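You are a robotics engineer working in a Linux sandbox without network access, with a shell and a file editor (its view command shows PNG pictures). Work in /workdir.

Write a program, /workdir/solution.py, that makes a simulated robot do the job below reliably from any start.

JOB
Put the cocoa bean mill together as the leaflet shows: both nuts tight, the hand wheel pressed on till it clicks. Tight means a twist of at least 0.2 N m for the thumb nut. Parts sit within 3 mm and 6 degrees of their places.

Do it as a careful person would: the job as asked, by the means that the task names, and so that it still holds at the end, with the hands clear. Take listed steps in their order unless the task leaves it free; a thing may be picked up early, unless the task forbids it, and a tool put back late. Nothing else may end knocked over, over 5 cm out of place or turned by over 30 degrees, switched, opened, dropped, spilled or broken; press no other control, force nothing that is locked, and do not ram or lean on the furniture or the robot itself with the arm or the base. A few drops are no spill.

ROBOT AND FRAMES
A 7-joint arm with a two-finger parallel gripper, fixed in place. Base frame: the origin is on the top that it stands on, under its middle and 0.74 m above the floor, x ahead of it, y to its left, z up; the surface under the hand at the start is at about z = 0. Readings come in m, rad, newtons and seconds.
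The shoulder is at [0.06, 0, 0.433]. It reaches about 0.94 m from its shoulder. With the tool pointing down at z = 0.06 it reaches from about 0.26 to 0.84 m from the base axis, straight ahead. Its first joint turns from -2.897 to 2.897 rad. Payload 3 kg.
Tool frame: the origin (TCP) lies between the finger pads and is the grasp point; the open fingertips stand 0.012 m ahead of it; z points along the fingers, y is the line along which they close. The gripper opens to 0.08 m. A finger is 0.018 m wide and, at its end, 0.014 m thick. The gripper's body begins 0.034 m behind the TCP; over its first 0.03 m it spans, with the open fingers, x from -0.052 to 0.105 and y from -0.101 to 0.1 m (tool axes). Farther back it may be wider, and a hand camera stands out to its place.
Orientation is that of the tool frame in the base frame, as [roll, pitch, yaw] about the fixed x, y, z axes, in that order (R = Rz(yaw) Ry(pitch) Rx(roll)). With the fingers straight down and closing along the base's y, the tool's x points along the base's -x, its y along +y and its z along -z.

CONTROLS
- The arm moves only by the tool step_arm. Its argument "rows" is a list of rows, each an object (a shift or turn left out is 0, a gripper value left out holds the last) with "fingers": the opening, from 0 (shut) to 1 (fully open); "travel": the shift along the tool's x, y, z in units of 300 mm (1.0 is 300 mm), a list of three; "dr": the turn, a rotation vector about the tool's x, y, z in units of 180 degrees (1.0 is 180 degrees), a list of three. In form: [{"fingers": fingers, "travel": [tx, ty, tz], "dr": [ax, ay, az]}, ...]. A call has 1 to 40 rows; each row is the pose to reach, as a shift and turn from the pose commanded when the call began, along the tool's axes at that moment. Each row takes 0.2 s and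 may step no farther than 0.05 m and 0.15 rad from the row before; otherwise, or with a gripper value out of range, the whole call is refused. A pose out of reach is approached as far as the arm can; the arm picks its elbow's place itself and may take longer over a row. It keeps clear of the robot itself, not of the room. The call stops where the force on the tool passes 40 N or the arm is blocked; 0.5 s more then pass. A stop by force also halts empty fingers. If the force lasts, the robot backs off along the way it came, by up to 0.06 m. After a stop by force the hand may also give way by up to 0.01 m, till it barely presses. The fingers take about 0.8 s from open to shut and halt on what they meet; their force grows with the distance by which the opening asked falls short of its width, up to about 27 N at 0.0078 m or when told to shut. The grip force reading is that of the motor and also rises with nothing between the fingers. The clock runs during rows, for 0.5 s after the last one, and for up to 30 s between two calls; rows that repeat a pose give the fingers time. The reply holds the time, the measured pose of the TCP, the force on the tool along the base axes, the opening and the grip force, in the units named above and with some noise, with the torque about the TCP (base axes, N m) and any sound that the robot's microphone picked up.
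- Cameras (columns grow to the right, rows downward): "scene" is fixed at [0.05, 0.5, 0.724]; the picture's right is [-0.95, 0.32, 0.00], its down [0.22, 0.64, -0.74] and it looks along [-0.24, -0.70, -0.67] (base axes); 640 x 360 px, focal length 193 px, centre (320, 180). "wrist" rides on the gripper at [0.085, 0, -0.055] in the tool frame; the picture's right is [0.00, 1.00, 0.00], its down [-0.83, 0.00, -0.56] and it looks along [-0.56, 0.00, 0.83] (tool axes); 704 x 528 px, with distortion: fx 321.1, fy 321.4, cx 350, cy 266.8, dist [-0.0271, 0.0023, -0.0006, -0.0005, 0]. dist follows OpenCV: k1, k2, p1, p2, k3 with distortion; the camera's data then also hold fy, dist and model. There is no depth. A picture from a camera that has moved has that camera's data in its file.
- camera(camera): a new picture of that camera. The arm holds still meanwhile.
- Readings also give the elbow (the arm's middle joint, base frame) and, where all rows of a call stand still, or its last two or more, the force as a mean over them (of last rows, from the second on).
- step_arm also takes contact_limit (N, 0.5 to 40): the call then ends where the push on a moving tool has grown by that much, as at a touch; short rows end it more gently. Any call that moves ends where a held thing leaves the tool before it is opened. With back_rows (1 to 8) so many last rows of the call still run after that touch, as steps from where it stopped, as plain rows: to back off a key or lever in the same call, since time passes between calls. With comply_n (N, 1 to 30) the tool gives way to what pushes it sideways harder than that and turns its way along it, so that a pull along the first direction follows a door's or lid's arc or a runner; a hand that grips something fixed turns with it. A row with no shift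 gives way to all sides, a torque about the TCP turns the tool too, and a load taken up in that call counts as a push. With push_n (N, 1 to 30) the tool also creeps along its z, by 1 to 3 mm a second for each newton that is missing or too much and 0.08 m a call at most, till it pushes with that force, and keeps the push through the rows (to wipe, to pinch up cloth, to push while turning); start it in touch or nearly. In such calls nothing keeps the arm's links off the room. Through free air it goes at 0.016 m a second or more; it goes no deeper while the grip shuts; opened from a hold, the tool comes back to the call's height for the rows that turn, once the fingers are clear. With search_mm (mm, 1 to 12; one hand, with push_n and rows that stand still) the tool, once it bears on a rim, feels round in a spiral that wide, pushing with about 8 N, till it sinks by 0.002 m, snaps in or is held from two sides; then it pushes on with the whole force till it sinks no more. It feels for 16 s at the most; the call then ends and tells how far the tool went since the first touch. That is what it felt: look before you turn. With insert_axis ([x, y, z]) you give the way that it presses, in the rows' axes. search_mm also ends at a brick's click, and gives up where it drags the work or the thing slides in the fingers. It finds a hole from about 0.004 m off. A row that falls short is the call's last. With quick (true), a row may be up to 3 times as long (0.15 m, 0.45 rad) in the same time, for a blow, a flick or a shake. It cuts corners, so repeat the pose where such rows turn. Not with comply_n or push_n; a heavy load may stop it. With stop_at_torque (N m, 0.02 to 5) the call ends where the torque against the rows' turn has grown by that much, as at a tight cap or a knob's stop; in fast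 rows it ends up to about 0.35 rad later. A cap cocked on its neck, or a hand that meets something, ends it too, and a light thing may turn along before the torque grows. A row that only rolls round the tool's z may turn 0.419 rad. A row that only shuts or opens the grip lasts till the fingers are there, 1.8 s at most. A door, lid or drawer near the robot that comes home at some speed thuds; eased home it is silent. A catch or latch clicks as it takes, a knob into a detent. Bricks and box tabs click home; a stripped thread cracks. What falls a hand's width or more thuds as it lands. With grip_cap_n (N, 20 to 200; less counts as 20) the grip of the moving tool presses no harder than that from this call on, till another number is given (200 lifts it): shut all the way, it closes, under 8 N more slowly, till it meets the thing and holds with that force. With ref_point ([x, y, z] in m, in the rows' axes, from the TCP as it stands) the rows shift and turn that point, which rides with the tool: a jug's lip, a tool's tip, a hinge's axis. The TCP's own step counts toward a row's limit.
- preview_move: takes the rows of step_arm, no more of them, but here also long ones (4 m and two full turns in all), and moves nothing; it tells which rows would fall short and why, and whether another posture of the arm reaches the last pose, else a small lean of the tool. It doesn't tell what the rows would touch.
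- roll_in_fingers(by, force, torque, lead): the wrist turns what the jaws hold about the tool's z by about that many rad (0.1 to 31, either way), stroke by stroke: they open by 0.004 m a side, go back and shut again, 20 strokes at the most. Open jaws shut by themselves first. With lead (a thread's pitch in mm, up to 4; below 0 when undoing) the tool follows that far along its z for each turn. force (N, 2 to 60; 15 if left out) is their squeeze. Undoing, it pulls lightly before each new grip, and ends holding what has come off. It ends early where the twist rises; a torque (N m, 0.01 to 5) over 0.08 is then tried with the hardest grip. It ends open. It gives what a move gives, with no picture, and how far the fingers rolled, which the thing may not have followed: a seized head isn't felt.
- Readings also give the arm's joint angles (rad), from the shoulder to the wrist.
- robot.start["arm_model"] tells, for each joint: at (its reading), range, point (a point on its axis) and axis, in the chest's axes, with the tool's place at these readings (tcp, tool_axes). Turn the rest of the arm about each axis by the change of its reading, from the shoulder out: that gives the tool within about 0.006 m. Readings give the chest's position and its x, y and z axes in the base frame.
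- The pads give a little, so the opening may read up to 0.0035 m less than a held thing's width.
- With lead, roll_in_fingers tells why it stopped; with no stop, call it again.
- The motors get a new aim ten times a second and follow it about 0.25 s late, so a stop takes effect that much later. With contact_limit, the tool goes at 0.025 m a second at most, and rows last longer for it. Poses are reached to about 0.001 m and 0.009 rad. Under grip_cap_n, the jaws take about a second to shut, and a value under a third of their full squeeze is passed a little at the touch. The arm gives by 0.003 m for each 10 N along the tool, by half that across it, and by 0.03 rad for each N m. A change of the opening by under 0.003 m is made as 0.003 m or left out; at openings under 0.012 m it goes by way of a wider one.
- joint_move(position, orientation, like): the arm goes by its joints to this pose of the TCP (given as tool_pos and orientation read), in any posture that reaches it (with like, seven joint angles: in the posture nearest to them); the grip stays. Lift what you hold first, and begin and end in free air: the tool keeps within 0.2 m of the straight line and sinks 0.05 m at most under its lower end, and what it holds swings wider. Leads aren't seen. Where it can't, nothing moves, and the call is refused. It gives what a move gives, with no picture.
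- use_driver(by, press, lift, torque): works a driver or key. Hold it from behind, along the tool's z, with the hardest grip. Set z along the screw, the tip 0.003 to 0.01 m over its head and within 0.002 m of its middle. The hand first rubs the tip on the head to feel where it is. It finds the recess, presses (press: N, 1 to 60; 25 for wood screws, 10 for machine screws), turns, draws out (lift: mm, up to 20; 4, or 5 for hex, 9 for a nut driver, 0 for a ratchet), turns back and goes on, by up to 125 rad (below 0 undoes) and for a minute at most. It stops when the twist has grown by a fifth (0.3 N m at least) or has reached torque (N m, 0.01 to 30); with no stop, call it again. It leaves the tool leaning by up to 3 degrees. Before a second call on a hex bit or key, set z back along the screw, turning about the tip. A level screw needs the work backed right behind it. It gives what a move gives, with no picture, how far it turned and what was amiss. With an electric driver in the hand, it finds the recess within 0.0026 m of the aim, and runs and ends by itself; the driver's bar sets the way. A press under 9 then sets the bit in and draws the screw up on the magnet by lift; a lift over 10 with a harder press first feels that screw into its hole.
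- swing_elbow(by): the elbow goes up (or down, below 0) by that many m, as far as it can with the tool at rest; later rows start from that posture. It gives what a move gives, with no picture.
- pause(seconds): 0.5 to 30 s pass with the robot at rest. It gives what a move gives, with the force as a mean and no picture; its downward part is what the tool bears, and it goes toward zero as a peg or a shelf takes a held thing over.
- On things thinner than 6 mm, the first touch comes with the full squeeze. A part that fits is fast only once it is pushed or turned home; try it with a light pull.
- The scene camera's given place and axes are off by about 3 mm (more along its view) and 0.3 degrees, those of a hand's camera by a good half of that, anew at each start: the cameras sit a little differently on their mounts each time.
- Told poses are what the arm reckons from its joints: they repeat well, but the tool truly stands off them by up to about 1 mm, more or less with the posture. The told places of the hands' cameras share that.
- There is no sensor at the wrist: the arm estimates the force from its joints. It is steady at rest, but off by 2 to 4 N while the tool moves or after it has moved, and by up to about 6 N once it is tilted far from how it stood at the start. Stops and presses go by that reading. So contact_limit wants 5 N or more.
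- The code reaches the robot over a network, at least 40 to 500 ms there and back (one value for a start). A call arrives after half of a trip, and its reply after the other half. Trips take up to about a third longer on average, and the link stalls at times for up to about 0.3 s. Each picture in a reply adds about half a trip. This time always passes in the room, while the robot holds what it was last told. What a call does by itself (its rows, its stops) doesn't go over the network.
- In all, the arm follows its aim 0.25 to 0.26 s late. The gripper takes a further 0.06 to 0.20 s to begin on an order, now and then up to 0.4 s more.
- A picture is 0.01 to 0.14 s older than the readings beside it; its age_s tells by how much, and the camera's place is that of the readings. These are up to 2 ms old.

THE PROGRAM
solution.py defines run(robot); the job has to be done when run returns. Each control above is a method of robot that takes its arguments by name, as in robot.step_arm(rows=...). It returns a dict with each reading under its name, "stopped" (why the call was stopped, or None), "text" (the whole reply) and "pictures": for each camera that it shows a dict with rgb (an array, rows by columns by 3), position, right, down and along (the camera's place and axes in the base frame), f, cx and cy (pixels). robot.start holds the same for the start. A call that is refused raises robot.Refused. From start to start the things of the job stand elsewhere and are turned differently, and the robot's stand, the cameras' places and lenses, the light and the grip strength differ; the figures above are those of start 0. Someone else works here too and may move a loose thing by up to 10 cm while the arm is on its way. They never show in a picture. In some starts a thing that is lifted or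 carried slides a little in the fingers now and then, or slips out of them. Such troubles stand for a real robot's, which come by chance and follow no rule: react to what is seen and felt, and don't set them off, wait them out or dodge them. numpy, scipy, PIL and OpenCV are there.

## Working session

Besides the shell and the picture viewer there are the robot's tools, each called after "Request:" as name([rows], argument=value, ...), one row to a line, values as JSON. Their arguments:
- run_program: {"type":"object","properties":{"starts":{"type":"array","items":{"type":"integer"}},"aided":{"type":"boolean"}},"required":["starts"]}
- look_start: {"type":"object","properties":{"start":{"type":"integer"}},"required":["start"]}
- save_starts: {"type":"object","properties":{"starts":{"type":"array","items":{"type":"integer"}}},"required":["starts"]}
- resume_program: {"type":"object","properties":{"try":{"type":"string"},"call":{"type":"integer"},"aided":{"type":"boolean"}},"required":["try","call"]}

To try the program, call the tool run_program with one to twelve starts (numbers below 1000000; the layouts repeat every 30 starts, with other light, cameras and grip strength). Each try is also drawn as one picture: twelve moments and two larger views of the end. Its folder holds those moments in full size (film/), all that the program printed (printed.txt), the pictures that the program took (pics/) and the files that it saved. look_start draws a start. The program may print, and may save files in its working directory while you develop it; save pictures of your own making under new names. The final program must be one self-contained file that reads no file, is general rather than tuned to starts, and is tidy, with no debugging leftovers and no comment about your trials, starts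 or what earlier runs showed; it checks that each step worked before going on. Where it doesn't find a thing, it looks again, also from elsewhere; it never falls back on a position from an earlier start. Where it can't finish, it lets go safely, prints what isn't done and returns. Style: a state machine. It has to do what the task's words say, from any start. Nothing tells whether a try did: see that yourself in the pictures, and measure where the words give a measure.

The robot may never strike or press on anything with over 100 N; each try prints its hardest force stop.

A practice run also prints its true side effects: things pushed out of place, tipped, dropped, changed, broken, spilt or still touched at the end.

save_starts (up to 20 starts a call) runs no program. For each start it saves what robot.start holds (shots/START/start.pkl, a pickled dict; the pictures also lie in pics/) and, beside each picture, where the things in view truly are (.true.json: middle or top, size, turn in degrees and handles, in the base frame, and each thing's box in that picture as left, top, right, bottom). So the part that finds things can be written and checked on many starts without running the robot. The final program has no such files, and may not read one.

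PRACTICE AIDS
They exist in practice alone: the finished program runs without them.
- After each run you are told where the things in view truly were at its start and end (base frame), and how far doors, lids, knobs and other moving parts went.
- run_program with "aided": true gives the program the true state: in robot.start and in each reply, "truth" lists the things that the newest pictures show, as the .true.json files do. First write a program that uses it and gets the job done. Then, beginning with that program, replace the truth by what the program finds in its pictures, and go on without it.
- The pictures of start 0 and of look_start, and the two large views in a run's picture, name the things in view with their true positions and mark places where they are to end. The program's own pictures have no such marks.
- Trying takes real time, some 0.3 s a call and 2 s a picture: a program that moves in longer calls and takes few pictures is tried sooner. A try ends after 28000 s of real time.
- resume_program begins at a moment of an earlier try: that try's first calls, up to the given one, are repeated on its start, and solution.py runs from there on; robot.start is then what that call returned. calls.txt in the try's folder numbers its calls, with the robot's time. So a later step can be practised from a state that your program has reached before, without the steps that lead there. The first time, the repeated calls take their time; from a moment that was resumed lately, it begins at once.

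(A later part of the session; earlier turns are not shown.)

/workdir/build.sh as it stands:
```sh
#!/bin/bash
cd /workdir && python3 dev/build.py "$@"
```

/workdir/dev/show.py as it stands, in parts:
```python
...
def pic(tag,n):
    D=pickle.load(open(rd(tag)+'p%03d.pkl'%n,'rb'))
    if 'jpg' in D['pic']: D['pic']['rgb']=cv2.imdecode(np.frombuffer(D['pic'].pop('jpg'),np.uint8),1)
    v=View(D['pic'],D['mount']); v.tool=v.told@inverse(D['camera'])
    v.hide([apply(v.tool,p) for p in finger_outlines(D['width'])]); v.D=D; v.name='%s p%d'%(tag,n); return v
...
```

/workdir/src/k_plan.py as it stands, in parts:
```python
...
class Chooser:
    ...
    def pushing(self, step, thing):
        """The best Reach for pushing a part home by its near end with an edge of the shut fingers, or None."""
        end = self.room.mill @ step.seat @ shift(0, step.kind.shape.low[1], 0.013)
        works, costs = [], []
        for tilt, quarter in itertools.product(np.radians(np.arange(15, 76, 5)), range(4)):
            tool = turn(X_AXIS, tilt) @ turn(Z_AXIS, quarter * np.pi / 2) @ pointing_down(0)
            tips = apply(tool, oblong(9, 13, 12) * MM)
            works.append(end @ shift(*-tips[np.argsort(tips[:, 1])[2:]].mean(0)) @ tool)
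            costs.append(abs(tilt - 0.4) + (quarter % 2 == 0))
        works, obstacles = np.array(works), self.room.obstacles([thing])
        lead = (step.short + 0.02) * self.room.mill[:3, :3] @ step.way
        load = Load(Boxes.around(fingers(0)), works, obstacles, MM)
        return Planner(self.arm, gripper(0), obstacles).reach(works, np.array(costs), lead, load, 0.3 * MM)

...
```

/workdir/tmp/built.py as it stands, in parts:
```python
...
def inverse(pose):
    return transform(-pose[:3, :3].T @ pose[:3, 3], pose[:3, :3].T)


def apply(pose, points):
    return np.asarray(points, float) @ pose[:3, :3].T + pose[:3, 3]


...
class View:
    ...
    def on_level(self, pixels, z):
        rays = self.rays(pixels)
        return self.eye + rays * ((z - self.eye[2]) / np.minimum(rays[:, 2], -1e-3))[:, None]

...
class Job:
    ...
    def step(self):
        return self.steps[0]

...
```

```bash
cd /workdir && cat dev/plan1.py && cat dev/show.py && cat src/e_find.py
```

```text
from det2 import *
class FakeArm:
    def __init__(s,start):
        s.kinematics=Kinematics(start); s.q=np.array(start['joint angles'])
ST=pickle.load(open(glob.glob('/workdir/shots/*/start.pkl')[0],'rb'))
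def full_room(s):
    R=true_room(s); f='tmp/bare%d.pk'%s
    if not os.path.exists(f): pickle.dump(Finder([loadv(f,CAL[s][1]) for f in sorted(glob.glob(rundir(s)+'s?.pkl'))]).bare_table(R.mill),open(f,'wb'))
    R.bare=pickle.load(open(f,'rb')); return R
def short(n): return n.replace('bearing ','').replace('clamp ','').replace('thumb ','').replace('left ','L').replace('right ','R').replace('hand ','').replace('bean ','').replace('nib ','')
def do_step(C,R,st,out,most=6):
    for tries in range(most):
        c=C.direct(st) or C.detour(st) or C.clearing(st)
        if c is None:
            th=R.of_kind(st.kind)[0]; out.append('%s:NONE(seat %d at %s r%.2f)'%(short(st.name),any(C.usable_holds(st,th)),np.round(apply(inverse(R.mill),th.pose[:3,3])[:2]*1000).astype(int),np.hypot(*th.pose[:2,3]))); break
        th=c.thing
        if c.to_mill:
            if c.take.cost+c.put.cost>6: out.append('%s!%.1f+%.1f'%(short(st.name),c.take.cost,c.put.cost))
            if st.kind is PANS and C.pushing(st,th) is None: out.append('NOPUSH')
            break
        th.pose=th.kind.at_rest(c.put.work@c.held)
        out.append(('' if th.kind is st.kind else short(st.name)+'<')+short(th.kind.name)+'*%.1f(w%.0f l%.0f>%.0f t%.0f)'%(c.take.cost,c.width*1000,np.degrees(leaning(c.take.work)),np.degrees(leaning(c.put.work)),np.degrees(th.kind.tilt(th.pose[2,:3]))))
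    else: out.append('LOOP'); th=R.of_kind(st.kind)[0]
    R.loose.remove(th); th.pose=R.mill@st.seat; R.fitted.append(th)
if __name__=='__main__':
  for s in map(int,sys.argv[1:]):
    R=full_room(s); arm=FakeArm(ST); C=Chooser(arm,R); out=[]; t0=time.time()
    for st in leaflet_steps(): do_step(C,R,st,out)
    print(s,'%.0fs'%(time.time()-t0),' '.join(out),flush=True)
from lib import *
KINDS={k.name:k for k in (BLOCKS,BARS,NUTS,DRIVE,IDLE,WHEELS,HOPPERS,PANS,RESTS,MILLS)}
def rd(tag):
    if '_' in tag: return sorted(glob.glob('/workdir/runs/%s_start%s'%tuple(tag.split('_'))))[-1]+'/'
    return sorted(glob.glob('/workdir/runs/'+(tag+'*' if len(tag)==3 and tag[0]=='0' or tag[0]=='r' and 0 else tag[1:]+'_*' if tag[0]=='r' else '*_start'+tag)))[-1]+'/'
def pic(tag,n):
    D=pickle.load(open(rd(tag)+'p%03d.pkl'%n,'rb'))
    if 'jpg' in D['pic']: D['pic']['rgb']=cv2.imdecode(np.frombuffer(D['pic'].pop('jpg'),np.uint8),1)
    v=View(D['pic'],D['mount']); v.tool=v.told@inverse(D['camera'])
    v.hide([apply(v.tool,p) for p in finger_outlines(D['width'])]); v.D=D; v.name='%s p%d'%(tag,n); return v
def room_of(v):
    R=Room(); R.mill=v.D['mill']; R.leaflet=v.D['leaflet']; R.loose=[Thing(KINDS[n],p) for n,p in v.D['loose']]; R.fitted=[Thing(KINDS[n],p) for n,p in v.D['fitted']]; return R
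def fits(tag):
    f=rd(tag)+'fits.pkl'; out=[]
    if os.path.exists(f):
        with open(f,'rb') as h:
            while True:
                try: out.append(pickle.load(h))
                except EOFError: break
    return out
if __name__=='__main__':
    ims=[]; full='-f' in sys.argv; raw='-r' in sys.argv; size=400
    for a in [a for a in sys.argv[1:] if not a.startswith('-')]:
        tag,ns=a.split(':')
        for n in map(int,ns.split(',')):
            v=pic(tag,n); F=[(KINDS[k].shape,p) for i,k,p,w in fits(tag) if i==n]
            if not F and v.D['thing']:
                k=KINDS[v.D['thing'][0]]; F=[(k.shape,v.tool@v.D['held'] if v.D['held'] is not None else v.D['thing'][1])]
            if full:
                im=np.ascontiguousarray(v.rgb[...,::-1]).copy()
                for sh,T in ([] if raw else F):
                    e=Edges(sh,T,v,[o for o in F if o[0] is not sh],step=3); e.place(T)
                    for p in e.pixels: cv2.circle(im,(int(p[0]*16),int(p[1]*16)),10,(255,0,255),-1,cv2.LINE_AA,4)
                cv2.putText(im,v.name,(3,14),0,0.5,(0,255,255),1); ims.append(im)
            else: ims.append(overlay(v,F,size=size,pad=40))
    grid(ims,min(len(ims),2 if full else 4))
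# --------------------------------------------------------------------------
# Finding things that stand on the table
# --------------------------------------------------------------------------

# Each hue's stretch in (log red/green, log green/blue), measured from the table's wood.
HUES = {WOOD: ((-0.09, -0.17), (0.06, 0.1)), STEEL: ((-0.35, -0.5), (-0.27, -0.4)), BRASS: ((-0.2, 0.24), (-0.03, 0.8)),
        RED: ((0.15, -0.43), (0.85, -0.3)), GREEN: ((-0.5, -0.33), (-0.95, -0.15))}


def colour_shares(view):
    """For each pixel, how far it has each of the colours: (rows, columns, 6)."""
    level = np.log(cv2.GaussianBlur(view.rgb.astype(np.float32), (0, 0), 0.8) + 4)
    hue = level[..., :2] - level[..., 1:]
    wooden = (hue[..., 0] > 0.2) & (hue[..., 1] > 0.3) & (hue[..., 1] < 0.75) & view.free
    wood = np.median(level[wooden], 0) if wooden.mean() > 0.02 else np.log([160, 112, 65], dtype=np.float32)
    hue -= wood[:2] - wood[1:]
    shares = np.zeros(hue.shape[:2] + (6,), np.float32)
    for colour, (a, b) in HUES.items():
        along, off = np.subtract(b, a, dtype=np.float32), hue - np.float32(a)
        off -= np.clip(off @ along / (along @ along), 0, 1)[..., None] * along
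        shares[..., colour] = np.exp(-np.linalg.norm(off, axis=2) / 0.03)
    shares /= shares.sum(2, keepdims=True) + 1e-30
    light = level[..., 1] - wood[1]
    shares[..., BLACK] = shares[..., STEEL] * np.clip((0.25 - light) / 0.4, 0, 1)
    shares[..., STEEL] *= np.clip((light + 0.75) / 0.35, 0, 1)
    return shares


class Stencil:
    """Spots and edges that a shape shows from above when it lies in a given way."""

    def __init__(self, shape, lie, turns=2 * np.pi, keep=lambda points: points[:, 2] > -1):
        """`lie` is the shape's pose on the table; it looks the same after every `turns` rad about the vertical."""
        self.lie, self.turns = lie, turns
        corners, back = apply(self.lie, shape.corners), inverse(self.lie)
        low, high = corners.min(0)[:2] - 0.012, corners.max(0)[:2] + 0.012
        grid = np.stack(np.meshgrid(*(np.arange(a, b, 0.002) for a, b in zip(low, high)), [0.0]), -1)[:, :, 0]
        top = np.array([0, 0, 30.0])
        depth, _, colours = shape.cast(apply(back, top), (grid.reshape(-1, 3) - top) @ back[:3, :3].T)
        hit = np.isfinite(depth)
        spots = grid.reshape(-1, 3) + np.where(hit, 1 - depth, 0)[:, None] * top
        outside = cv2.distanceTransform((~hit).reshape(grid.shape[:2]).astype(np.uint8), cv2.DIST_L2, 3).ravel()
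        colours = np.where(hit, colours, np.where((outside > 2.2) & (outside < 5), WOOD, -1))
        colours[~keep(spots)] = -1
        main = np.bincount(colours[colours > WOOD]).argmax()
        chosen, weights = [], []
        for colour in np.unique(colours[colours >= 0]):
            own = np.flatnonzero(colours == colour)
            count = min(len(own), 70 if colour in (WOOD, main) else 15)
            chosen.append(np.random.default_rng(0).choice(own, count, replace=False))
            weights.append(np.full(count, (1.0 if colour in (WOOD, main) else min(0.6, len(own) / 50)) / count))
        chosen, weights = np.concatenate(chosen), np.concatenate(weights)
        self.main, self.spots, self.colours, self.weights = main, spots[chosen], colours[chosen], weights / weights.sum()
        self.radius = np.linalg.norm(self.spots[:, :2], axis=1).max()
        ends, share, _ = shape.edge_samples(apply(back, top + (0.01, 0.02, 0)), self.radius / 14)
        a, b = corners[ends[:, 0]], corners[ends[:, 1]]
        points = a + share[:, None] * (b - a)
        level = (np.abs(unit(b - a)[:, 2]) < 0.9) & keep(points)
        self.edges, self.normals = points[level], np.arctan2(b[level, 0] - a[level, 0], a[level, 1] - b[level, 1])


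class Chart:
    """A view laid flat on the table, as colour shares and edge directions."""

    CELL, REACH = 0.002, 1.5

    def __init__(self, view):
        self.view = view
        self.size = int(2 * min(self.REACH * view.eye[2], 0.6) / self.CELL)
        self.origin = view.eye[:2] - self.size * self.CELL / 2
        axis = np.arange(self.size) * self.CELL
        points = np.stack(np.meshgrid(self.origin[0] + axis, self.origin[1] + axis, [0.0]), -1)[:, :, 0]
        pixels = view.project(points)
        seen = view.shows(pixels) & (unit(points - view.eye) @ view.pose[:3, 2] > 0.55)
        shares = colour_shares(view)
        shares = np.dstack([view.sample(pixels, np.ascontiguousarray(shares[..., i:i + 3])) for i in (0, 3)])
        flat = np.log(view.sample(pixels) + 10)
        dx, dy = (cv2.Sobel(flat, cv2.CV_32F, *order) / 8 for order in ((1, 0), (0, 1)))
        doubled = np.dstack([np.sum(dx * dx - dy * dy, 2), np.sum(2 * dx * dy, 2)])
        doubled /= np.linalg.norm(doubled, axis=2, keepdims=True) + 0.006
        self.layers = np.dstack([shares, cv2.GaussianBlur(doubled, (0, 0), 0.8)]) * seen[..., None]
        self.layers[[0, -1]] = self.layers[:, [0, -1]] = 0

    def cast_down(self, points):
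        """The cells on which points appear."""
        eye = self.view.eye
        scale = eye[2] / np.maximum(eye[2] - points[..., 2:], 0.01)
        return (eye[:2] + (points[..., :2] - eye[:2]) * scale - self.origin) / self.CELL

    def without(self, things):
        """A copy in which the given (shape, pose) pairs are blanked."""
        blank = np.zeros((self.size, self.size), np.uint8)
        for shape, pose in things:
            for piece in shape.pieces:
                cells = np.clip(self.cast_down(apply(pose, piece)), -2e4, 2e4)
                cv2.fillConvexPoly(blank, cv2.convexHull(np.round(cells).astype(np.int32)), 1)
        chart = copy.copy(self)
        chart.layers = self.layers.copy()
        chart.layers[blank > 0] = np.eye(8)[WOOD] * 0.7
        return chart

    def cells(self, places, points):
        """Where in the flattened layers points fall when they are put at each of the places (x, y, yaw)."""
        eye = self.view.eye
        scale = (eye[2] / np.maximum(eye[2] - points[:, 2], 0.01) / self.CELL).astype(np.float32)
        weights = np.c_[places[:, :2] - eye[:2], np.cos(places[:, 2]), np.sin(places[:, 2])].astype(np.float32)
        x, y, one, nil = points[:, 0], points[:, 1], np.ones(len(points)), np.zeros(len(points))
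        column, row = (np.clip(weights @ (np.float32(terms) * scale) + (self.size / 2 + 0.5), 0, self.size - 1)
                       .astype(np.int32) for terms in ([one, nil, x, -y], [nil, one, y, x]))
        return (row * self.size + column) * 8

    def colour_scores(self, stencil, places, thin=1):
        weights = np.float32(stencil.weights[::thin] / stencil.weights[::thin].sum())
        return self.layers.take(self.cells(places, stencil.spots[::thin]) + stencil.colours[::thin]) @ weights

    def scores(self, stencil, places):
        """How well the stencil matches at the places, up to about 1."""
        cells, angle = self.cells(places, stencil.edges), np.float32(2 * (stencil.normals + places[:, 2:]))
        edge = self.layers.take(cells + 6) * np.cos(angle) + self.layers.take(cells + 7) * np.sin(angle)
        return 0.65 * self.colour_scores(stencil, places) + 0.6 * edge.mean(1)

    def polish(self, stencil, places, step):
        """The best place near the given ones, which are about a step apart, as (score, pose)."""
        moves = np.array(list(itertools.product((0, -1, 1), repeat=3))) * (step, step, 1.5 * step / stencil.radius)
        scores = self.scores(stencil, places)
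        for share in (0.5, 0.25, 0.12):
            places = (places[np.argsort(-scores)[:16], None] + share * moves).reshape(-1, 3)
            scores = self.scores(stencil, places)
        return scores.max(), flat_pose(*places[scores.argmax()]) @ stencil.lie

    def search(self, stencil, count=45):
        """The likely places for a stencil, as (score, pose)."""
        step = float(np.clip(stencil.radius / 9, 0.003, 0.012))
        axis = np.arange(0, self.size * self.CELL, step)
        places = np.stack(np.meshgrid(self.origin[0] + axis, self.origin[1] + axis, [0.0]), -1).reshape(-1, 3)
        height = stencil.spots[stencil.colours == stencil.main, 2].mean()
        middle = self.cells(places, np.array([[0, 0, height]]))[:, 0] // 8
        for colour, reach, least in ((stencil.main, 0.4, 0.15), (WOOD, 1.2, 0.2)):
            size = 2 * int(reach * stencil.radius / self.CELL) + 1
            keep = cv2.blur(self.layers[..., colour], (size, size)).take(middle) > least
            places, middle = places[keep], middle[keep]
        yaws = np.arange(0, max(stencil.turns, 1e-6), 1.5 * step / stencil.radius)
        places = (places[:, None] + yaws[:, None] * Z_AXIS).reshape(-1, 3)
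        found = []
        if len(places):
            batches = np.array_split(places, len(places) // 2000 + 1)
            scores = np.concatenate([self.colour_scores(stencil, batch, thin=2) for batch in batches])
            while len(found) < count and scores.max() > 0.5:
                close = np.linalg.norm(places[:, :2] - places[scores.argmax(), :2], axis=1) < 0.6 * stencil.radius
                found.append(self.polish(stencil, places[close][np.argsort(-scores[close])[:200]], step))
                scores[close] = 0
        return found
```

```bash
cd /workdir && cat src/c_view.py src/b_shape.py src/f_kin.py
```

```text
# --------------------------------------------------------------------------
# Pictures, and fitting shapes to their edges
# --------------------------------------------------------------------------

class View:
    """A picture with its camera's data. `mount` corrects the camera's told place."""

    def __init__(self, picture, mount=None):
        self.rgb = np.ascontiguousarray(picture['rgb'])
        self.height, self.width = self.rgb.shape[:2]
        u, _, vt = np.linalg.svd(np.c_[picture['right'], picture['down'], picture['along']])
        self.told = transform(picture['position'], u @ vt)
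        self.focal = np.array([picture['f'], picture.get('fy', picture['f'])])
        self.centre = np.array([picture['cx'], picture['cy']]) - 0.5
        self.dist = np.array(picture.get('dist', np.zeros(5)), float)
        self.tone = cv2.GaussianBlur(self.rgb.astype(np.float32), (0, 0), 0.6)
        self.tone *= 128 / np.percentile(self.tone.max(2), 60)
        self.free = np.ones((self.height, self.width), bool)
        self.remount(np.zeros(6) if mount is None else mount)

    def remount(self, mount):
        self.pose = self.told @ twist(mount)
        self.eye = self.pose[:3, 3]

    def hide(self, pieces):
        """Masks out convex pieces, each given by its corners."""
        mask = self.free.astype(np.uint8)
        for piece in pieces:
            cv2.fillConvexPoly(mask, cv2.convexHull(np.round(self.project(piece)).astype(np.int32)), 0)
        self.free = cv2.erode(mask, np.ones((5, 5))) > 0

    def project_local(self, points):
        x, y = (points[..., i] / np.maximum(points[..., 2], 1e-3) for i in (0, 1))
        k1, k2, p1, p2, k3 = self.dist
        r = np.minimum(x * x + y * y, 4.0)
        gain = 1 + r * (k1 + r * (k2 + r * k3))
        x, y = x * gain + 2 * p1 * x * y + p2 * (r + 2 * x * x), y * gain + 2 * p2 * x * y + p1 * (r + 2 * y * y)
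        return np.stack([x, y], -1) * self.focal + self.centre

    def project(self, points):
        return self.project_local(apply(inverse(self.pose), points))

    def rays(self, pixels):
        matrix = np.array([[self.focal[0], 0, self.centre[0]], [0, self.focal[1], self.centre[1]], [0, 0, 1]])
        flat = cv2.undistortPoints(np.asarray(pixels, float).reshape(-1, 1, 2), matrix, self.dist)[:, 0]
        return np.c_[flat, np.ones(len(flat))] @ self.pose[:3, :3].T

    def on_level(self, pixels, z):
        rays = self.rays(pixels)
        return self.eye + rays * ((z - self.eye[2]) / np.minimum(rays[:, 2], -1e-3))[:, None]

    def shows(self, pixels, margin=3):
        u, v = pixels[..., 0], pixels[..., 1]
        inside = (u > margin) & (u < self.width - 1 - margin) & (v > margin) & (v < self.height - 1 - margin)
        return inside & self.free[np.clip(v, 0, self.height - 1).astype(int), np.clip(u, 0, self.width - 1).astype(int)]

    def sample(self, pixels, image=None):
        image = self.tone if image is None else image
        grid = pixels.reshape(len(pixels), -1, 2).astype(np.float32)
        values = cv2.remap(image, grid[..., 0], grid[..., 1], cv2.INTER_LINEAR, borderMode=cv2.BORDER_REPLICATE)
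        return values.reshape(pixels.shape[:-1] + image.shape[2:])


class Edges:
    """The edges that a shape at a pose should show in a view, less those hidden by other things."""

    def __init__(self, shape, pose, view, others=(), step=3.0):
        self.view = view
        eye = apply(inverse(pose), view.eye)
        spacing = step * np.linalg.norm(eye - (shape.low + shape.high) / 2) / view.focal[0]
        ends, share, outline = shape.edge_samples(eye, spacing)
        a, b = shape.corners[ends[:, 0]], shape.corners[ends[:, 1]]
        points = a + share[:, None] * (b - a)
        placed = apply(pose, points)
        keep = view.shows(view.project(placed)) & ((placed - view.eye) @ view.pose[:3, 2] > 0.02)
        for other, other_pose in others:
            if keep.any():
                back = inverse(other_pose)
                other_eye = apply(back, view.eye)
                rays = apply(back, placed[keep]) - other_eye
                keep[keep] = other.cast(other_eye, rays)[0] > 1 - MM / np.linalg.norm(rays, axis=1)
        self.ends, self.share, self.outline = ends[keep], share[keep], outline[keep]
        self.points, self.tangents, self.trust = points[keep], unit(b - a)[keep], shape.trust[ends[keep, 0]]

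    def place(self, pose):
        placed = apply(pose, self.points)
        self.pixels = self.view.project(placed)
        self.along = unit(self.view.project(placed + self.tangents @ pose[:3, :3].T * 1e-4) - self.pixels)
        self.across = self.along[:, ::-1] * (1, -1)

    def measure(self, pose, reach):
        """Finds the picture's edge within `reach` pixels across each sample; gives its offset and strength."""
        self.place(pose)
        offsets = np.arange(-reach - 1.0, reach + 1.01, 0.5)
        grid = (self.pixels[:, None, None] + offsets[None, :, None, None] * self.across[:, None, None]
                + np.array([-1.0, 0.0, 1.0])[None, None, :, None] * self.along[:, None, None])
        profile = self.view.sample(grid).mean(2)
        slope = np.linalg.norm(profile[:, 2:] - profile[:, :-2], axis=2)
        left, mid, right = slope[:, :-2], slope[:, 1:-1], slope[:, 2:]
        offsets = offsets[2:-2]
        worth = np.sqrt(mid) * ((mid >= left) & (mid > right)) * np.exp(-0.5 * (offsets / (0.7 * reach)) ** 2)
        at = np.arange(len(mid)), worth.argmax(1)
        fine = 0.25 * (left[at] - right[at]) / np.minimum(left[at] - 2 * mid[at] + right[at], -1e-6)
        self.offset = offsets[at[1]] + np.clip(fine, -0.25, 0.25)
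        self.strength = np.where(worth[at] > 0, np.clip((mid[at] - 2.0) / 10.0, 0, 1), 0)
        self.found = self.pixels + self.offset[:, None] * self.across

    def contrast(self, poses):
        """How much the picture changes across the samples, from 0 to 1, at each of many poses."""
        placed = self.points @ poses[:, :3, :3].transpose(0, 2, 1) + poses[:, None, :3, 3]
        pixels = self.view.project(placed)
        change = self.view.sample(pixels + 1.5 * self.across) - self.view.sample(pixels - 1.5 * self.across)
        return np.minimum(np.linalg.norm(change, axis=2) / 25, 1) @ self.trust / self.trust.sum()

    def misses(self, camera_from_shape):
        pixels = self.view.project_local(apply(camera_from_shape, self.points))
        return np.sum((pixels - self.found) * self.across, 1)


class Fit:
    """A shape's pose as fitted to pictures, and the share of its edge samples that the pictures bear out."""

    def __init__(self, pose, score, samples, mount=None):
        self.pose, self.score, self.samples, self.mount = pose, score, samples, mount

    def evidence(self):
        """How many more samples the pictures bear out than they would by chance."""
        return self.samples * (self.score - 0.35)


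FLAT = (0.02, 0.02, 0, 0, 0, 0.3)
MOUNT_SPREAD = np.array([1.5 * MM] * 3 + [0.003] * 3)


def fit_shape(shape, pose, views, spread=FLAT, reaches=(5, 3, 2, 1.5), others=(), axes=None, mount=None):
    """Moves a shape onto its edges in the views.

    `spread` tells how far the pose may be off along and about the `axes` (0 holds that axis); these are the
    base's at the shape's origin unless given. Given a `mount`, the camera's place on the hand is fitted as well.
    """
    axes = shift(*pose[:3, 3]) if axes is None else axes
    local = inverse(axes) @ pose
    spread = np.r_[spread, np.zeros(6) if mount is None else MOUNT_SPREAD]
    free = np.flatnonzero(spread)
    state = np.r_[np.zeros(6), np.zeros(6) if mount is None else mount]

    def misses(x):
        cameras = [e.view.pose if mount is None else e.view.told @ twist(x[6:]) for e in edges]
        return np.concatenate([e.misses(inverse(c) @ axes @ twist(x) @ local) for e, c in zip(edges, cameras)])

    for reach in reaches:
        edges = [e for e in (Edges(shape, pose, view, others) for view in views) if len(e.points) > 5]
        if not edges:
            return Fit(pose, 0.0, 0, mount)
        for e in edges:
            e.measure(pose, reach)
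        strength = np.concatenate([e.strength * np.where(e.outline | (reach < 5), 1.0, 0.15) for e in edges])
        trust = np.concatenate([e.trust for e in edges])
        miss = misses(state)
        jac = np.stack([(misses(state + 1e-5 * np.eye(12)[i]) - miss) / 1e-5 for i in free], 1)
        step, prior = np.zeros(len(free)), 2.0 / spread[free] ** 2
        for scale in (1.0, 0.6, 0.4, 0.3, 0.3, 0.3):
            weight = trust * strength / (1 + ((miss + jac @ step) / (scale * reach + 0.15)) ** 2) ** 2
            step = -np.linalg.solve(jac.T @ (jac * weight[:, None]) + np.diag(prior),
                                    jac.T @ (weight * miss) + prior * state[free])
        state[free] += step
        pose = axes @ twist(state) @ local
        if mount is not None:
            for view in views:
                view.remount(state[6:])
    score = np.average(strength * (np.abs(miss + jac @ step) < 0.5 * reaches[-1]), weights=trust)
    return Fit(pose, score, len(miss), None if mount is None else state[6:])


def search_shape(shape, pose, view, ranges, spread, others=(), axes=None):
    """Like fit_shape, but it first tries all of a grid of shifts and turns, given as six lists of values."""
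    axes = shift(*pose[:3, 3]) if axes is None else axes
    grid = np.array(list(itertools.product(*ranges)), float)
    moves = np.tile(np.eye(4), (len(grid), 1, 1))
    moves[:, :3, :3], moves[:, :3, 3] = Rotation.from_rotvec(grid[:, 3:]).as_matrix(), grid[:, :3]
    poses, seeds = axes @ moves @ inverse(axes) @ pose, [pose]
    edges = Edges(shape, pose, view, others, step=6.0)
    if len(edges.points) > 5:
        edges.place(pose)
        contrast = np.concatenate([edges.contrast(batch) for batch in np.array_split(poses, len(poses) // 3000 + 1)])
        pitch = np.array([np.ptp(values) / max(len(values) - 1, 1) + 1e-9 for values in ranges])
        for _ in range(5):
            seeds.append(poses[contrast.argmax()])
            contrast[np.all(np.abs(grid - grid[contrast.argmax()]) < 1.5 * pitch, axis=1)] = 0
    fits = [fit_shape(shape, seed, [view], spread, (3, 2.5, 2, 1.5), others, axes) for seed in seeds]
    return max(fits, key=lambda fit: fit.score + 0.04 * (fit is fits[0]))


def span(low, high, step):
    return np.arange(low, high + step / 2, step)


# --------------------------------------------------------------------------
# Shapes: unions of convex solids, with lines drawn on them
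# --------------------------------------------------------------------------

WOOD, STEEL, BLACK, BRASS, RED, GREEN = range(6)


def box(x0, x1, y0, y1, z0, z1):
    return np.array(list(itertools.product((x0, x1), (y0, y1), (z0, z1))), float)


def ring(radius, z, x=0.0, y=0.0, sides=32):
    a = np.arange(sides) * 2 * np.pi / sides
    return np.c_[x + radius * np.cos(a), y + radius * np.sin(a), np.full(sides, z)]


def rod(radius, z0, z1, x=0.0, y=0.0, sides=32):
    return np.vstack([ring(radius, z0, x, y, sides), ring(radius, z1, x, y, sides)])


def oblong(half_x, half_y, z):
    return np.array([[-half_x, -half_y, z], [half_x, -half_y, z], [half_x, half_y, z], [-half_x, half_y, z]], float)


def mirrored(solids, axis):
    flip = np.ones(3)
    flip[axis] = -1
    return solids + [s * flip for s in solids]


class Boxes:
    """Boxes in any attitude, for telling how near things come to each other."""

    FAR = 0.04

    def __init__(self, poses, halves):
        self.poses, self.halves = poses, halves

    @staticmethod
    def around(solids):
        low, high = (np.array([end(s, axis=0) for s in solids]) * MM for end in (np.min, np.max))
        return Boxes(np.array([shift(*middle) for middle in (low + high) / 2]), (high - low) / 2)

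    @staticmethod
    def joined(many):
        return Boxes(np.concatenate([b.poses for b in many]), np.concatenate([b.halves for b in many]))

    def moved(self, pose):
        return Boxes(pose @ self.poses, self.halves)

    def lowest(self, poses):
        """The height of the lowest corner at each of the poses."""
        placed = np.asarray(poses)[:, None] @ self.poses
        return np.min(placed[..., 2, 3] - np.sum(np.abs(placed[..., 2, :3]) * self.halves, 2), 1)

    def distances(self, points):
        """From each point to each box: (points, boxes)."""
        rot = self.poses[:, :3, :3]
        local = np.tensordot(points, rot, (1, 1)) - np.einsum('ba,bak->bk', self.poses[:, :3, 3], rot)
        return np.linalg.norm(np.maximum(np.abs(local) - self.halves, 0), axis=2)

    def clearance(self, body, poses):
        """The least gap to these boxes of a body of boxes, at each of its poses; FAR at the most."""
        if len(poses) > 500:
            return np.concatenate([self.clearance(body, half) for half in np.array_split(poses, 2)])
        placed = (np.asarray(poses)[:, None] @ body.poses).reshape(-1, 4, 4)
        halves = np.tile(body.halves, (len(poses), 1))
        i, j = np.nonzero(self.distances(placed[:, :3, 3]) < np.linalg.norm(halves, axis=1)[:, None] + self.FAR)
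        ours, theirs = self.poses[j, :3, :3].transpose(0, 2, 1), placed[i, :3, :3].transpose(0, 2, 1)
        crossed = np.cross(ours[:, :, None], theirs[:, None] + 1e-6 * np.array([1, 2, 3])).reshape(-1, 9, 3)
        axes = unit(np.concatenate([ours, theirs, crossed], 1))
        apart = np.abs(axes @ (placed[i, :3, 3] - self.poses[j, :3, 3])[..., None])
        apart -= np.abs(axes @ ours.transpose(0, 2, 1)) @ self.halves[j, :, None]
        apart -= np.abs(axes @ theirs.transpose(0, 2, 1)) @ halves[i, :, None]
        least = np.full(len(poses), self.FAR)
        np.minimum.at(least, i // len(body.halves), apart.max(1)[:, 0])
        return least


class Shape:
    """Convex solids by their colour, and closed lines on their faces, all given by corner points in mm.

    The first `rough` solids stand for the thing only roughly, and their edges count for little.
    """

    def __init__(self, coloured, lines=(), rough=0):
        solids = [solid for group in coloured.values() for solid in group]
        self.colours = np.array([colour for colour, group in coloured.items() for _ in group])
        self.pieces = [solid * MM for solid in solids]
        self.corners = np.vstack(list(solids) + list(lines)) * MM
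        self.trust = np.where(np.arange(len(self.corners)) < sum(map(len, solids[:rough])), 0.1, 1.0)
        planes, self.first_plane, edges, volumes, base = [], [], [], [], 0
        for solid in solids:
            self.first_plane.append(len(planes))
            hull = ConvexHull(solid * MM)
            volumes.append(hull.volume)
            keys = [tuple(np.round(e, 5) + 0.0) for e in hull.equations]
            planes += [hull.equations[keys.index(k)] for k in dict.fromkeys(keys)]
            for i, neighbours in enumerate(hull.neighbors):
                for j in neighbours:
                    if i < j and hull.equations[i, :3] @ hull.equations[j, :3] < 0.9999:
                        a, b = set(hull.simplices[i]) & set(hull.simplices[j])
                        edges.append((base + a, base + b, *hull.equations[i, :3], *hull.equations[j, :3], 0))
            base += len(solid)
        for line in lines:
            edges += [(base + i, base + (i + 1) % len(line), 0, 0, 1, 0, 0, 1, 1) for i in range(len(line))]
            base += len(line)
        edges = np.array(edges, float)
        self.planes = np.array(planes)
        self.ends = edges[:, :2].astype(int)
        self.faces = edges[:, 2:8].reshape(-1, 2, 3)
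        self.drawn = edges[:, 8] > 0
        self.sharp = np.sum(self.faces[:, 0] * self.faces[:, 1], 1) < 0.92
        self.low, self.high = self.corners.min(0), self.corners.max(0)
        self.centre = np.average([piece.mean(0) for piece in self.pieces], axis=0, weights=volumes)
        self.radius = np.linalg.norm(self.corners - self.centre, axis=1).max()
        self.boxes = Boxes.around(solids)

    def cast(self, eye, rays):
        """How many ray lengths from the eye each ray first meets the shape, with the normal and colour there."""
        slope = rays @ self.planes[:, :3].T
        slope[np.abs(slope) < 1e-12] = 1e-12
        t = -(self.planes[:, :3] @ eye + self.planes[:, 3]) / slope
        entering = np.where(slope < 0, t, -np.inf)
        enter = np.maximum.reduceat(entering, self.first_plane, axis=1)
        leave = np.minimum.reduceat(np.where(slope > 0, t, np.inf), self.first_plane, axis=1)
        depth = np.where((enter < leave) & (enter > 0), enter, np.inf).min(1)
        face = np.argmax(entering == depth[:, None], axis=1)
        solid = np.searchsorted(self.first_plane, face, side='right') - 1
        return depth, self.planes[face, :3] * np.isfinite(depth)[:, None], self.colours[solid]

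    def edge_samples(self, eye, spacing):
        """Samples (corner, corner, share between) of the edges that can be seen from the eye."""
        a, b = self.corners[self.ends[:, 0]], self.corners[self.ends[:, 1]]
        facing = np.einsum('efk,ek->ef', self.faces, eye - a) > 0
        shown = self.drawn | (facing[:, 0] != facing[:, 1]) | (self.sharp & facing[:, 0])
        ends = self.ends[shown]
        counts = np.maximum(1, np.round(np.linalg.norm(b - a, axis=1)[shown] / spacing)).astype(int)
        edge = np.repeat(np.arange(len(ends)), counts)
        share = (np.arange(len(edge)) - np.repeat(np.cumsum(counts) - counts, counts) + 0.5) / counts[edge]
        a, b = self.corners[ends[edge, 0]], self.corners[ends[edge, 1]]
        rays = a + share[:, None] * (b - a) - eye
        aside = unit(np.cross(rays, b - a)) * 0.15 * MM
        near, near_face, _ = self.cast(eye, rays + aside)
        far, far_face, _ = self.cast(eye, rays - aside)
        slack = 1.5 * MM / np.linalg.norm(rays, axis=1)
        near, far = np.minimum(near, 9.0), np.minimum(far, 9.0)
        crease = (np.sum(near_face * far_face, 1) < 0.92) | (np.abs(near - far) > 2 * slack)
        keep = (np.maximum(near, far) > 1 - slack) & (crease | self.drawn[shown][edge])
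        outline = np.maximum(near, far) == 9.0
        return ends[edge[keep]], share[keep], outline[keep]


# --------------------------------------------------------------------------
# The arm's kinematics (all functions take many postures at once)
# --------------------------------------------------------------------------

class Kinematics:
    """The arm's chain, worked back to the posture in which all joints read zero."""

    JOINT_MARGIN = 0.05
    LEAST_ELBOW = 0.53
    MOST_ELBOW = 2.98
    HAND_LENGTH, WRIST_REACH = 0.207, 0.807

    def __init__(self, start):
        model = start['arm_model']
        points = np.array(model['point']) + start['chest position']
        axes = unit(model['axis'])
        tool = transform(np.add(model['tcp'], start['chest position']), np.array(model['tool_axes']).T)
        for i in reversed(range(7)):
            undo = shift(*points[i]) @ turn(axes[i], -model['at'][i]) @ shift(*-points[i])
            tool = undo @ tool
            points[i + 1:], axes[i + 1:] = apply(undo, points[i + 1:]), axes[i + 1:] @ undo[:3, :3].T
        u, _, vt = np.linalg.svd(tool[:3, :3])
        self.tool = transform(tool[:3, 3], u @ vt)
        self.points, self.axes, self.shoulder = points, axes, points[0]
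        self.skew = np.array([np.cross(np.eye(3), a) for a in axes])
        self.low, self.high = np.array(model['range']).T + np.array([[1], [-1]]) * self.JOINT_MARGIN
        self.low[3], self.high[3] = self.LEAST_ELBOW, self.MOST_ELBOW

    def links(self, q):
        """How each of the seven links has moved from the zero posture: (n, 7, 4, 4)."""
        q = np.atleast_2d(q)[:, :, None, None]
        rot = np.eye(3) + np.sin(q) * self.skew + (1 - np.cos(q)) * (self.skew @ self.skew)
        moves = np.zeros(rot.shape[:2] + (4, 4))
        moves[..., :3, :3], moves[..., 3, 3] = rot, 1
        moves[..., :3, 3] = self.points - np.einsum('njab,jb->nja', rot, self.points)
        for i in range(1, 7):
            moves[:, i] = moves[:, i - 1] @ moves[:, i]
        return moves

    def forward(self, q):
        return self.links(q)[:, 6] @ self.tool

    def awkwardness(self, q):
        """Least with the elbow up, the forearm unrolled and all joints far from their ends."""
        room = np.minimum(q - self.low, self.high - q)
        return 0.6 * q[..., 2] ** 2 + 0.08 * q[..., 4] ** 2 + np.sum(np.maximum(0, 1 - room / 0.35) ** 2, -1)

    def solve(self, goals, seeds, rounds=40, relax=True):
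        """Damped least squares from the seeds; gives the postures and which of them reach their goals."""
        q = np.array(seeds, float)
        for n in range(rounds + 1):
            links = self.links(q)
            tool = links[:, 6] @ self.tool
            off = Rotation.from_matrix(goals[:, :3, :3] @ tool[:, :3, :3].transpose(0, 2, 1)).as_rotvec()
            error = np.c_[goals[:, :3, 3] - tool[:, :3, 3], 0.25 * off]
            if n == rounds:
                return q, np.linalg.norm(error, axis=1) < 0.3 * MM
            axes = np.einsum('njab,jb->nja', links[..., :3, :3], self.axes)
            points = np.einsum('njab,jb->nja', links[..., :3, :3], self.points) + links[..., :3, 3]
            jac = np.concatenate([np.cross(axes, tool[:, None, :3, 3] - points), 0.25 * axes], 2)
            wish = np.zeros_like(q)
            if relax and n < rounds - 8:
                wish = np.maximum(0, 1 - (q - self.low) / 0.35) - np.maximum(0, 1 - (self.high - q) / 0.35)
                wish = 0.15 * wish - q * (0, 0, 0.15, 0, 0.02, 0, 0)
            for _ in range(2):
                rest = error - np.einsum('njk,nj->nk', jac, wish)
                gram = jac.transpose(0, 2, 1) @ jac + np.eye(6) * (1e-5 + 0.02 * np.sum(error ** 2, 1))[:, None, None]
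                step = wish + (jac @ np.linalg.solve(gram, rest[..., None]))[..., 0]
                pinned = ((q <= self.low) & (step < 0)) | ((q >= self.high) & (step > 0))
                if not pinned.any():
                    break
                jac, wish = jac * ~pinned[..., None], wish * ~pinned
            step /= np.maximum(1, np.abs(step).max(1, keepdims=True) / 0.4)
            q = np.clip(q + step, self.low, self.high)

    def wrists(self, goals):
        """From the shoulder to the wrist, for poses of the tool."""
        return goals[:, :3, 3] - self.HAND_LENGTH * goals[:, :3, 2] - self.shoulder

    def may_reach(self, goals):
        return np.linalg.norm(self.wrists(goals), axis=1) < self.WRIST_REACH

    def postures(self, goals):
        """Several postures for each goal: (n, k, 7), and which of them reach it."""
        goals = np.asarray(goals)
        wrist = self.wrists(goals)
        seeds = np.tile([0, 0.3, 0, 2.0, 0, 0.8, 0], (len(goals), 6, 1))
        seeds[..., 0] = np.arctan2(wrist[:, 1], wrist[:, 0])[:, None]
        far = np.clip((np.linalg.norm(wrist, axis=1) - 0.55) / 0.2, 0, 1)[:, None]
        seeds[..., 1], seeds[..., 3] = 0.3 + 1.1 * far, 2.0 - 1.1 * far
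        seeds[..., 4] = 0, 0, 1.3, 1.3, -1.3, -1.3
        seeds[..., 6] = -2.4, 0.8, -2.9, 0.0, -1.6, 1.3
        q, reached = self.solve(np.repeat(goals, 6, 0), seeds.reshape(-1, 7))
        reached &= np.abs(q[:, 2]) < 1.3
        return q.reshape(-1, 6, 7), reached.reshape(-1, 6)
```

```bash
cd /workdir && export OMP_NUM_THREADS=1 OPENBLAS_NUM_THREADS=1 && python3 - <<'E'
import re
p='src/k_plan.py'; s=open(p).read()
s=s.replace("np.radians(np.arange(15, 76, 5))","np.radians(np.arange(15, 76, 1.5))")
s=s.replace("lead = (step.short + 0.02) * self.room","lead = (step.short + step.slack + 0.003) * self.room")
open(p,'w').write(s)
E
./build.sh "dict(verbose=1)" && cat dev/lib.py | head -30 && (python3 dev/plan1.py 10 1 2 & python3 dev/plan1.py 3 5 6; wait)
```

```text
import glob, pickle, json, os, sys
_src=''.join(open(f).read() for f in sorted(glob.glob('/workdir/src/*.py')))
open('/workdir/tmp/built.py','w').write(_src)
exec(compile(_src,'/workdir/tmp/built.py','exec'))
np.set_printoptions(suppress=True,precision=4,linewidth=170)
def load(path,mount=None):
    v=View(pickle.load(open(path+'.pkl','rb'))['pic'],mount); v.name=path.split('/')[-1]; return v
def fingers_mask(v):
    m=np.ones((528,704),np.uint8)
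    cv2.fillPoly(m,[np.array([[0,528],[0,470],[160,345],[228,345],[242,400],[220,445],[150,528]]),np.array([[704,528],[704,470],[540,345],[472,345],[458,400],[480,445],[550,528]]),np.array([[0,505],[704,505],[704,528],[0,528]])],0)
    v.free=m>0
def overlay(v,items,size=600,pad=25,gain=0.75,center=None):
    E=[]
    for sh,T in items:
        e=Edges(sh,T,v,[o for o in items if o[0] is not sh or o[1] is not T],step=1.5); e.place(T); E.append(e.pixels)
    P=np.vstack(E)
    if len(P)==0: P=np.array([[0,0],[704,528.]])
    Q=E[0] if len(E[0]) else P
    c=(Q.min(0)+Q.max(0))/2; h=(Q.max(0)-Q.min(0)).max()/2+pad; s=size/(2*h)
    M=np.array([[s,0,size/2-s*c[0]],[0,s,size/2-s*c[1]]])
    im=cv2.warpAffine((255*(v.rgb[...,::-1]/255.)**gain).astype(np.uint8),M,(size,size),flags=cv2.INTER_CUBIC)
    for p in P@M[:,:2].T+M[:,2]: cv2.circle(im,(int(p[0]*16),int(p[1]*16)),12,(255,0,255),-1,cv2.LINE_AA,4)
    cv2.putText(im,getattr(v,'name',''),(3,14),0,0.5,(0,255,255),1)
    return im
def grid(ims,n,out='/workdir/tmp/a.png'):
    ims=list(ims)
    while len(ims)%n: ims.append(ims[0]*0)
    cv2.imwrite(out,np.vstack([np.hstack(ims[i:i+n]) for i in range(0,len(ims),n)]))
def dimfit(build,dims,free,T,views,mount=None,fitmount=False,posefree=(0,1,5),reaches=(5,4,3,2,2,1.5,1.5),others=(),verbose=True):
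    """build(dims)->(solids,lines)"""
3 8s block*3.0(w16 l0>5 t0) pan*1.5(w2 l0>0 t0)
10 18s bar*3.3(w16 l0>10 t0) nut*5.5(w27 l40>10 t0) wheel<hopper*1.1(w12 l5>5 t0)
5 18s bar*2.0(w66 l0>0 t0) nut*3.1(w27 l15>0 t0) nut*5.1(w27 l50>30 t0) wheel<hopper*0.1(w12 l0>0 t0)
1 9s block*3.3(w66 l15>0 t0) pan*1.1(w2 l0>0 t0)
6 7s bar*2.0(w66 l0>0 t0) nut*2.9(w27 l10>0 t0)
2 8s bar*4.9(w66 l20>0 t0) pan*1.0(w2 l0>0 t0)
```

```bash
cd /workdir && export OMP_NUM_THREADS=1 OPENBLAS_NUM_THREADS=1 && ls runs | tail -30 && cat > dev/ident.py <<'E'
from show import *
import time
CASES=[('020_47','bearing block',18,(-124,-110)),('020_47','clamp bar',46,(-109,201)),('020_47','hand wheel',56,(163,-67)),('020_50','hand wheel',51,(-90,-368)),
 ('020_36','clamp bar',35,(-218,32)),('020_33','nib pan',67,None),('020_39','nib pan',73,(-228,-297)),('020_38','bean hopper',59,(124,-101)),('020_38','bean hopper',74,(124,-101))]
for tag,k,n,xy in CASES:
    for i in range(n-1,n+7):
        try: v=pic(tag,i)
        except Exception as e: continue
        M=v.D['mill']; e=apply(inverse(M),v.eye); c=apply(inverse(M),v.on_level([v.centre],0)[0])
        print(tag,k,i,'eye',np.round(e*1000),'centre',np.round(c[:2]*1000),v.D['thing'] and v.D['thing'][0])
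E
python3 dev/ident.py
```

```text
012_start19
012_start20
012_start21
013_start22
013_start23
013_start24
013_start25
013_start26
013_start27
013_start28
013_start29
014_start12
015_start12
016_start12
017_start12
018_start12
019_start0
019_start12
019_start3
019_start9
020_start31
020_start33
020_start36
020_start38
020_start39
020_start44
020_start46
020_start47
020_start50
020_start51
020_47 bearing block 17 eye [-206.  -63.  199.] centre [-343.  -59.] bearing block
020_47 bearing block 18 eye [ 53. -86. 195.] centre [53. 48.] bearing block
020_47 bearing block 19 eye [ 53.   1. 453.] centre [ 55. 114.] bearing block
020_47 bearing block 20 eye [-122. -109.  262.] centre [-122.  -44.] bearing block
020_47 bearing block 21 eye [  13. -108.  194.] centre [-120. -108.] bearing block
020_47 bearing block 22 eye [-194.    7.  195.] centre [-128. -106.] bearing block
020_47 bearing block 23 eye [-190. -229.  194.] centre [-124. -115.] bearing block
020_47 bearing block 24 eye [-255.  -41.  229.] centre [-248.   87.] drive roller
020_47 clamp bar 45 eye [ 53. -47. 232.] centre [ 53. -31.] clamp bar
020_47 clamp bar 46 eye [ 52.  -1. 454.] centre [ 54. 112.] clamp bar
020_47 clamp bar 47 eye [-110.  201.  262.] centre [-110.  135.] clamp bar
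020_47 clamp bar 48 eye [ 27. 203. 244.] centre [-139.  204.] clamp bar
020_47 clamp bar 49 eye [-175.   83.  194.] centre [-109.  196.] clamp bar
020_47 clamp bar 50 eye [ 73.  67. 248.] centre [60. 22.] hand wheel
020_47 clamp bar 51 eye [ 73.  67. 154.] centre [65. 38.] hand wheel
020_47 clamp bar 52 eye [ 74.  68. 248.] centre [58. 21.] hand wheel
020_47 hand wheel 55 eye [216. -21. 155.] centre [-541.  -65.] hand wheel
020_47 hand wheel 56 eye [406. -59. 331.] centre [450. -13.] bean hopper
020_47 hand wheel 57 eye [407. -58. 236.] centre [439. -25.] bean hopper
020_47 hand wheel 58 eye [407. -59. 331.] centre [449. -13.] bean hopper
020_47 hand wheel 59 eye [-21.  -1. 306.] centre [-78.  -2.] bean hopper
020_47 hand wheel 60 eye [-22.  -1. 296.] centre [-77.  -4.] bean hopper
020_47 hand wheel 61 eye [-22.  -1. 331.] centre [-83.  -2.] bean hopper
020_47 hand wheel 62 eye [150. -14. 201.] centre [ 240. -117.] nib pan
020_50 hand wheel 50 eye [  75. -218.  176.] centre [151. -27.] hand wheel
020_50 hand wheel 51 eye [144. -43. 165.] centre [-8. -1.] hand wheel
020_50 hand wheel 52 eye [115. -19. 448.] centre [116.  97.] hand wheel
020_50 hand wheel 53 eye [ -90. -369.  264.] centre [ -89. -301.] hand wheel
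020_50 hand wheel 54 eye [-187. -273.  197.] centre [ -92. -367.] hand wheel
020_50 hand wheel 55 eye [-124. -499.  196.] centre [ -89. -369.] hand wheel
020_50 hand wheel 56 eye [  40. -332.  196.] centre [ -89. -367.] hand wheel
020_50 hand wheel 57 eye [414. 119. 281.] centre [256. 230.] bean hopper
020_36 clamp bar 34 eye [-176.  -38.  100.] centre [-214.   18.] clamp bar
020_36 clamp bar 35 eye [-224.   31.  450.] centre [-224.  146.] clamp bar
020_36 clamp bar 36 eye [-219.   32.  257.] centre [-217.   97.] clamp bar
020_36 clamp bar 37 eye [-83.  32. 189.] centre [-212.   32.] clamp bar
020_36 clamp bar 38 eye [-286.  149.  190.] centre [-222.   38.] clamp bar
020_36 clamp bar 39 eye [-287.  -85.  190.] centre [-221.   27.] clamp bar
020_36 clamp bar 40 eye [-244.    9.  196.] centre [-114.  -18.] clamp bar
020_36 clamp bar 41 eye [-244.    9.  102.] centre [-177.   -5.] clamp bar
020_33 nib pan 66 eye [-39.  98. 207.] centre [-178.   80.] nib pan
020_33 nib pan 67 eye [-416.  297.  179.] centre [-416.  110.] nib pan
020_33 nib pan 68 eye [-416.  297.   84.] centre [-416.  209.] nib pan
020_33 nib pan 69 eye [-417.  296.  180.] centre [-415.  110.] nib pan
020_33 nib pan 70 eye [-416.  298.  179.] centre [-416.  110.] nib pan
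020_33 nib pan 71 eye [-415.  298.   85.] centre [-415.  210.] nib pan
020_33 nib pan 72 eye [-414.  297.  180.] centre [-417.  110.] nib pan
020_33 nib pan 73 eye [-418.  297.  179.] centre [-417.  111.] nib pan
020_39 nib pan 72 eye [-293. -342.   83.] centre [-209. -319.] nib pan
020_39 nib pan 73 eye [-205. -317.  447.] centre [-206. -432.] nib pan
020_39 nib pan 74 eye [-229. -299.  263.] centre [-229. -364.] nib pan
020_39 nib pan 75 eye [-322. -203.  197.] centre [-229. -298.] nib pan
020_39 nib pan 76 eye [-262. -425.  197.] centre [-227. -295.] nib pan
020_39 nib pan 77 eye [-100. -262.  197.] centre [-230. -296.] nib pan
020_38 bean hopper 58 eye [339. -51. 246.] centre [674.  -4.] bean hopper
020_38 bean hopper 59 eye [ 178. -135.  284.] centre [ 179. -329.] bean hopper
020_38 bean hopper 60 eye [-248.  -91.  481.] centre [-248.   32.] bean hopper
020_38 bean hopper 61 eye [ 52. -90. 481.] centre [50. 32.] bean hopper
020_38 bean hopper 62 eye [348. -89. 481.] centre [ 349. -214.] bean hopper
020_38 bean hopper 63 eye [-299.  -40.  481.] centre [-299.   83.] bean hopper
020_38 bean hopper 64 eye [  1. -40. 481.] centre [-0. 83.] bean hopper
020_38 bean hopper 65 eye [301. -40. 481.] centre [300.  82.] bean hopper
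020_38 bean hopper 73 eye [   0. -267.   61.] centre [   1. -205.] nib pan
020_38 bean hopper 74 eye [   2. -238.  155.] centre [ 3. 10.] nib pan
```

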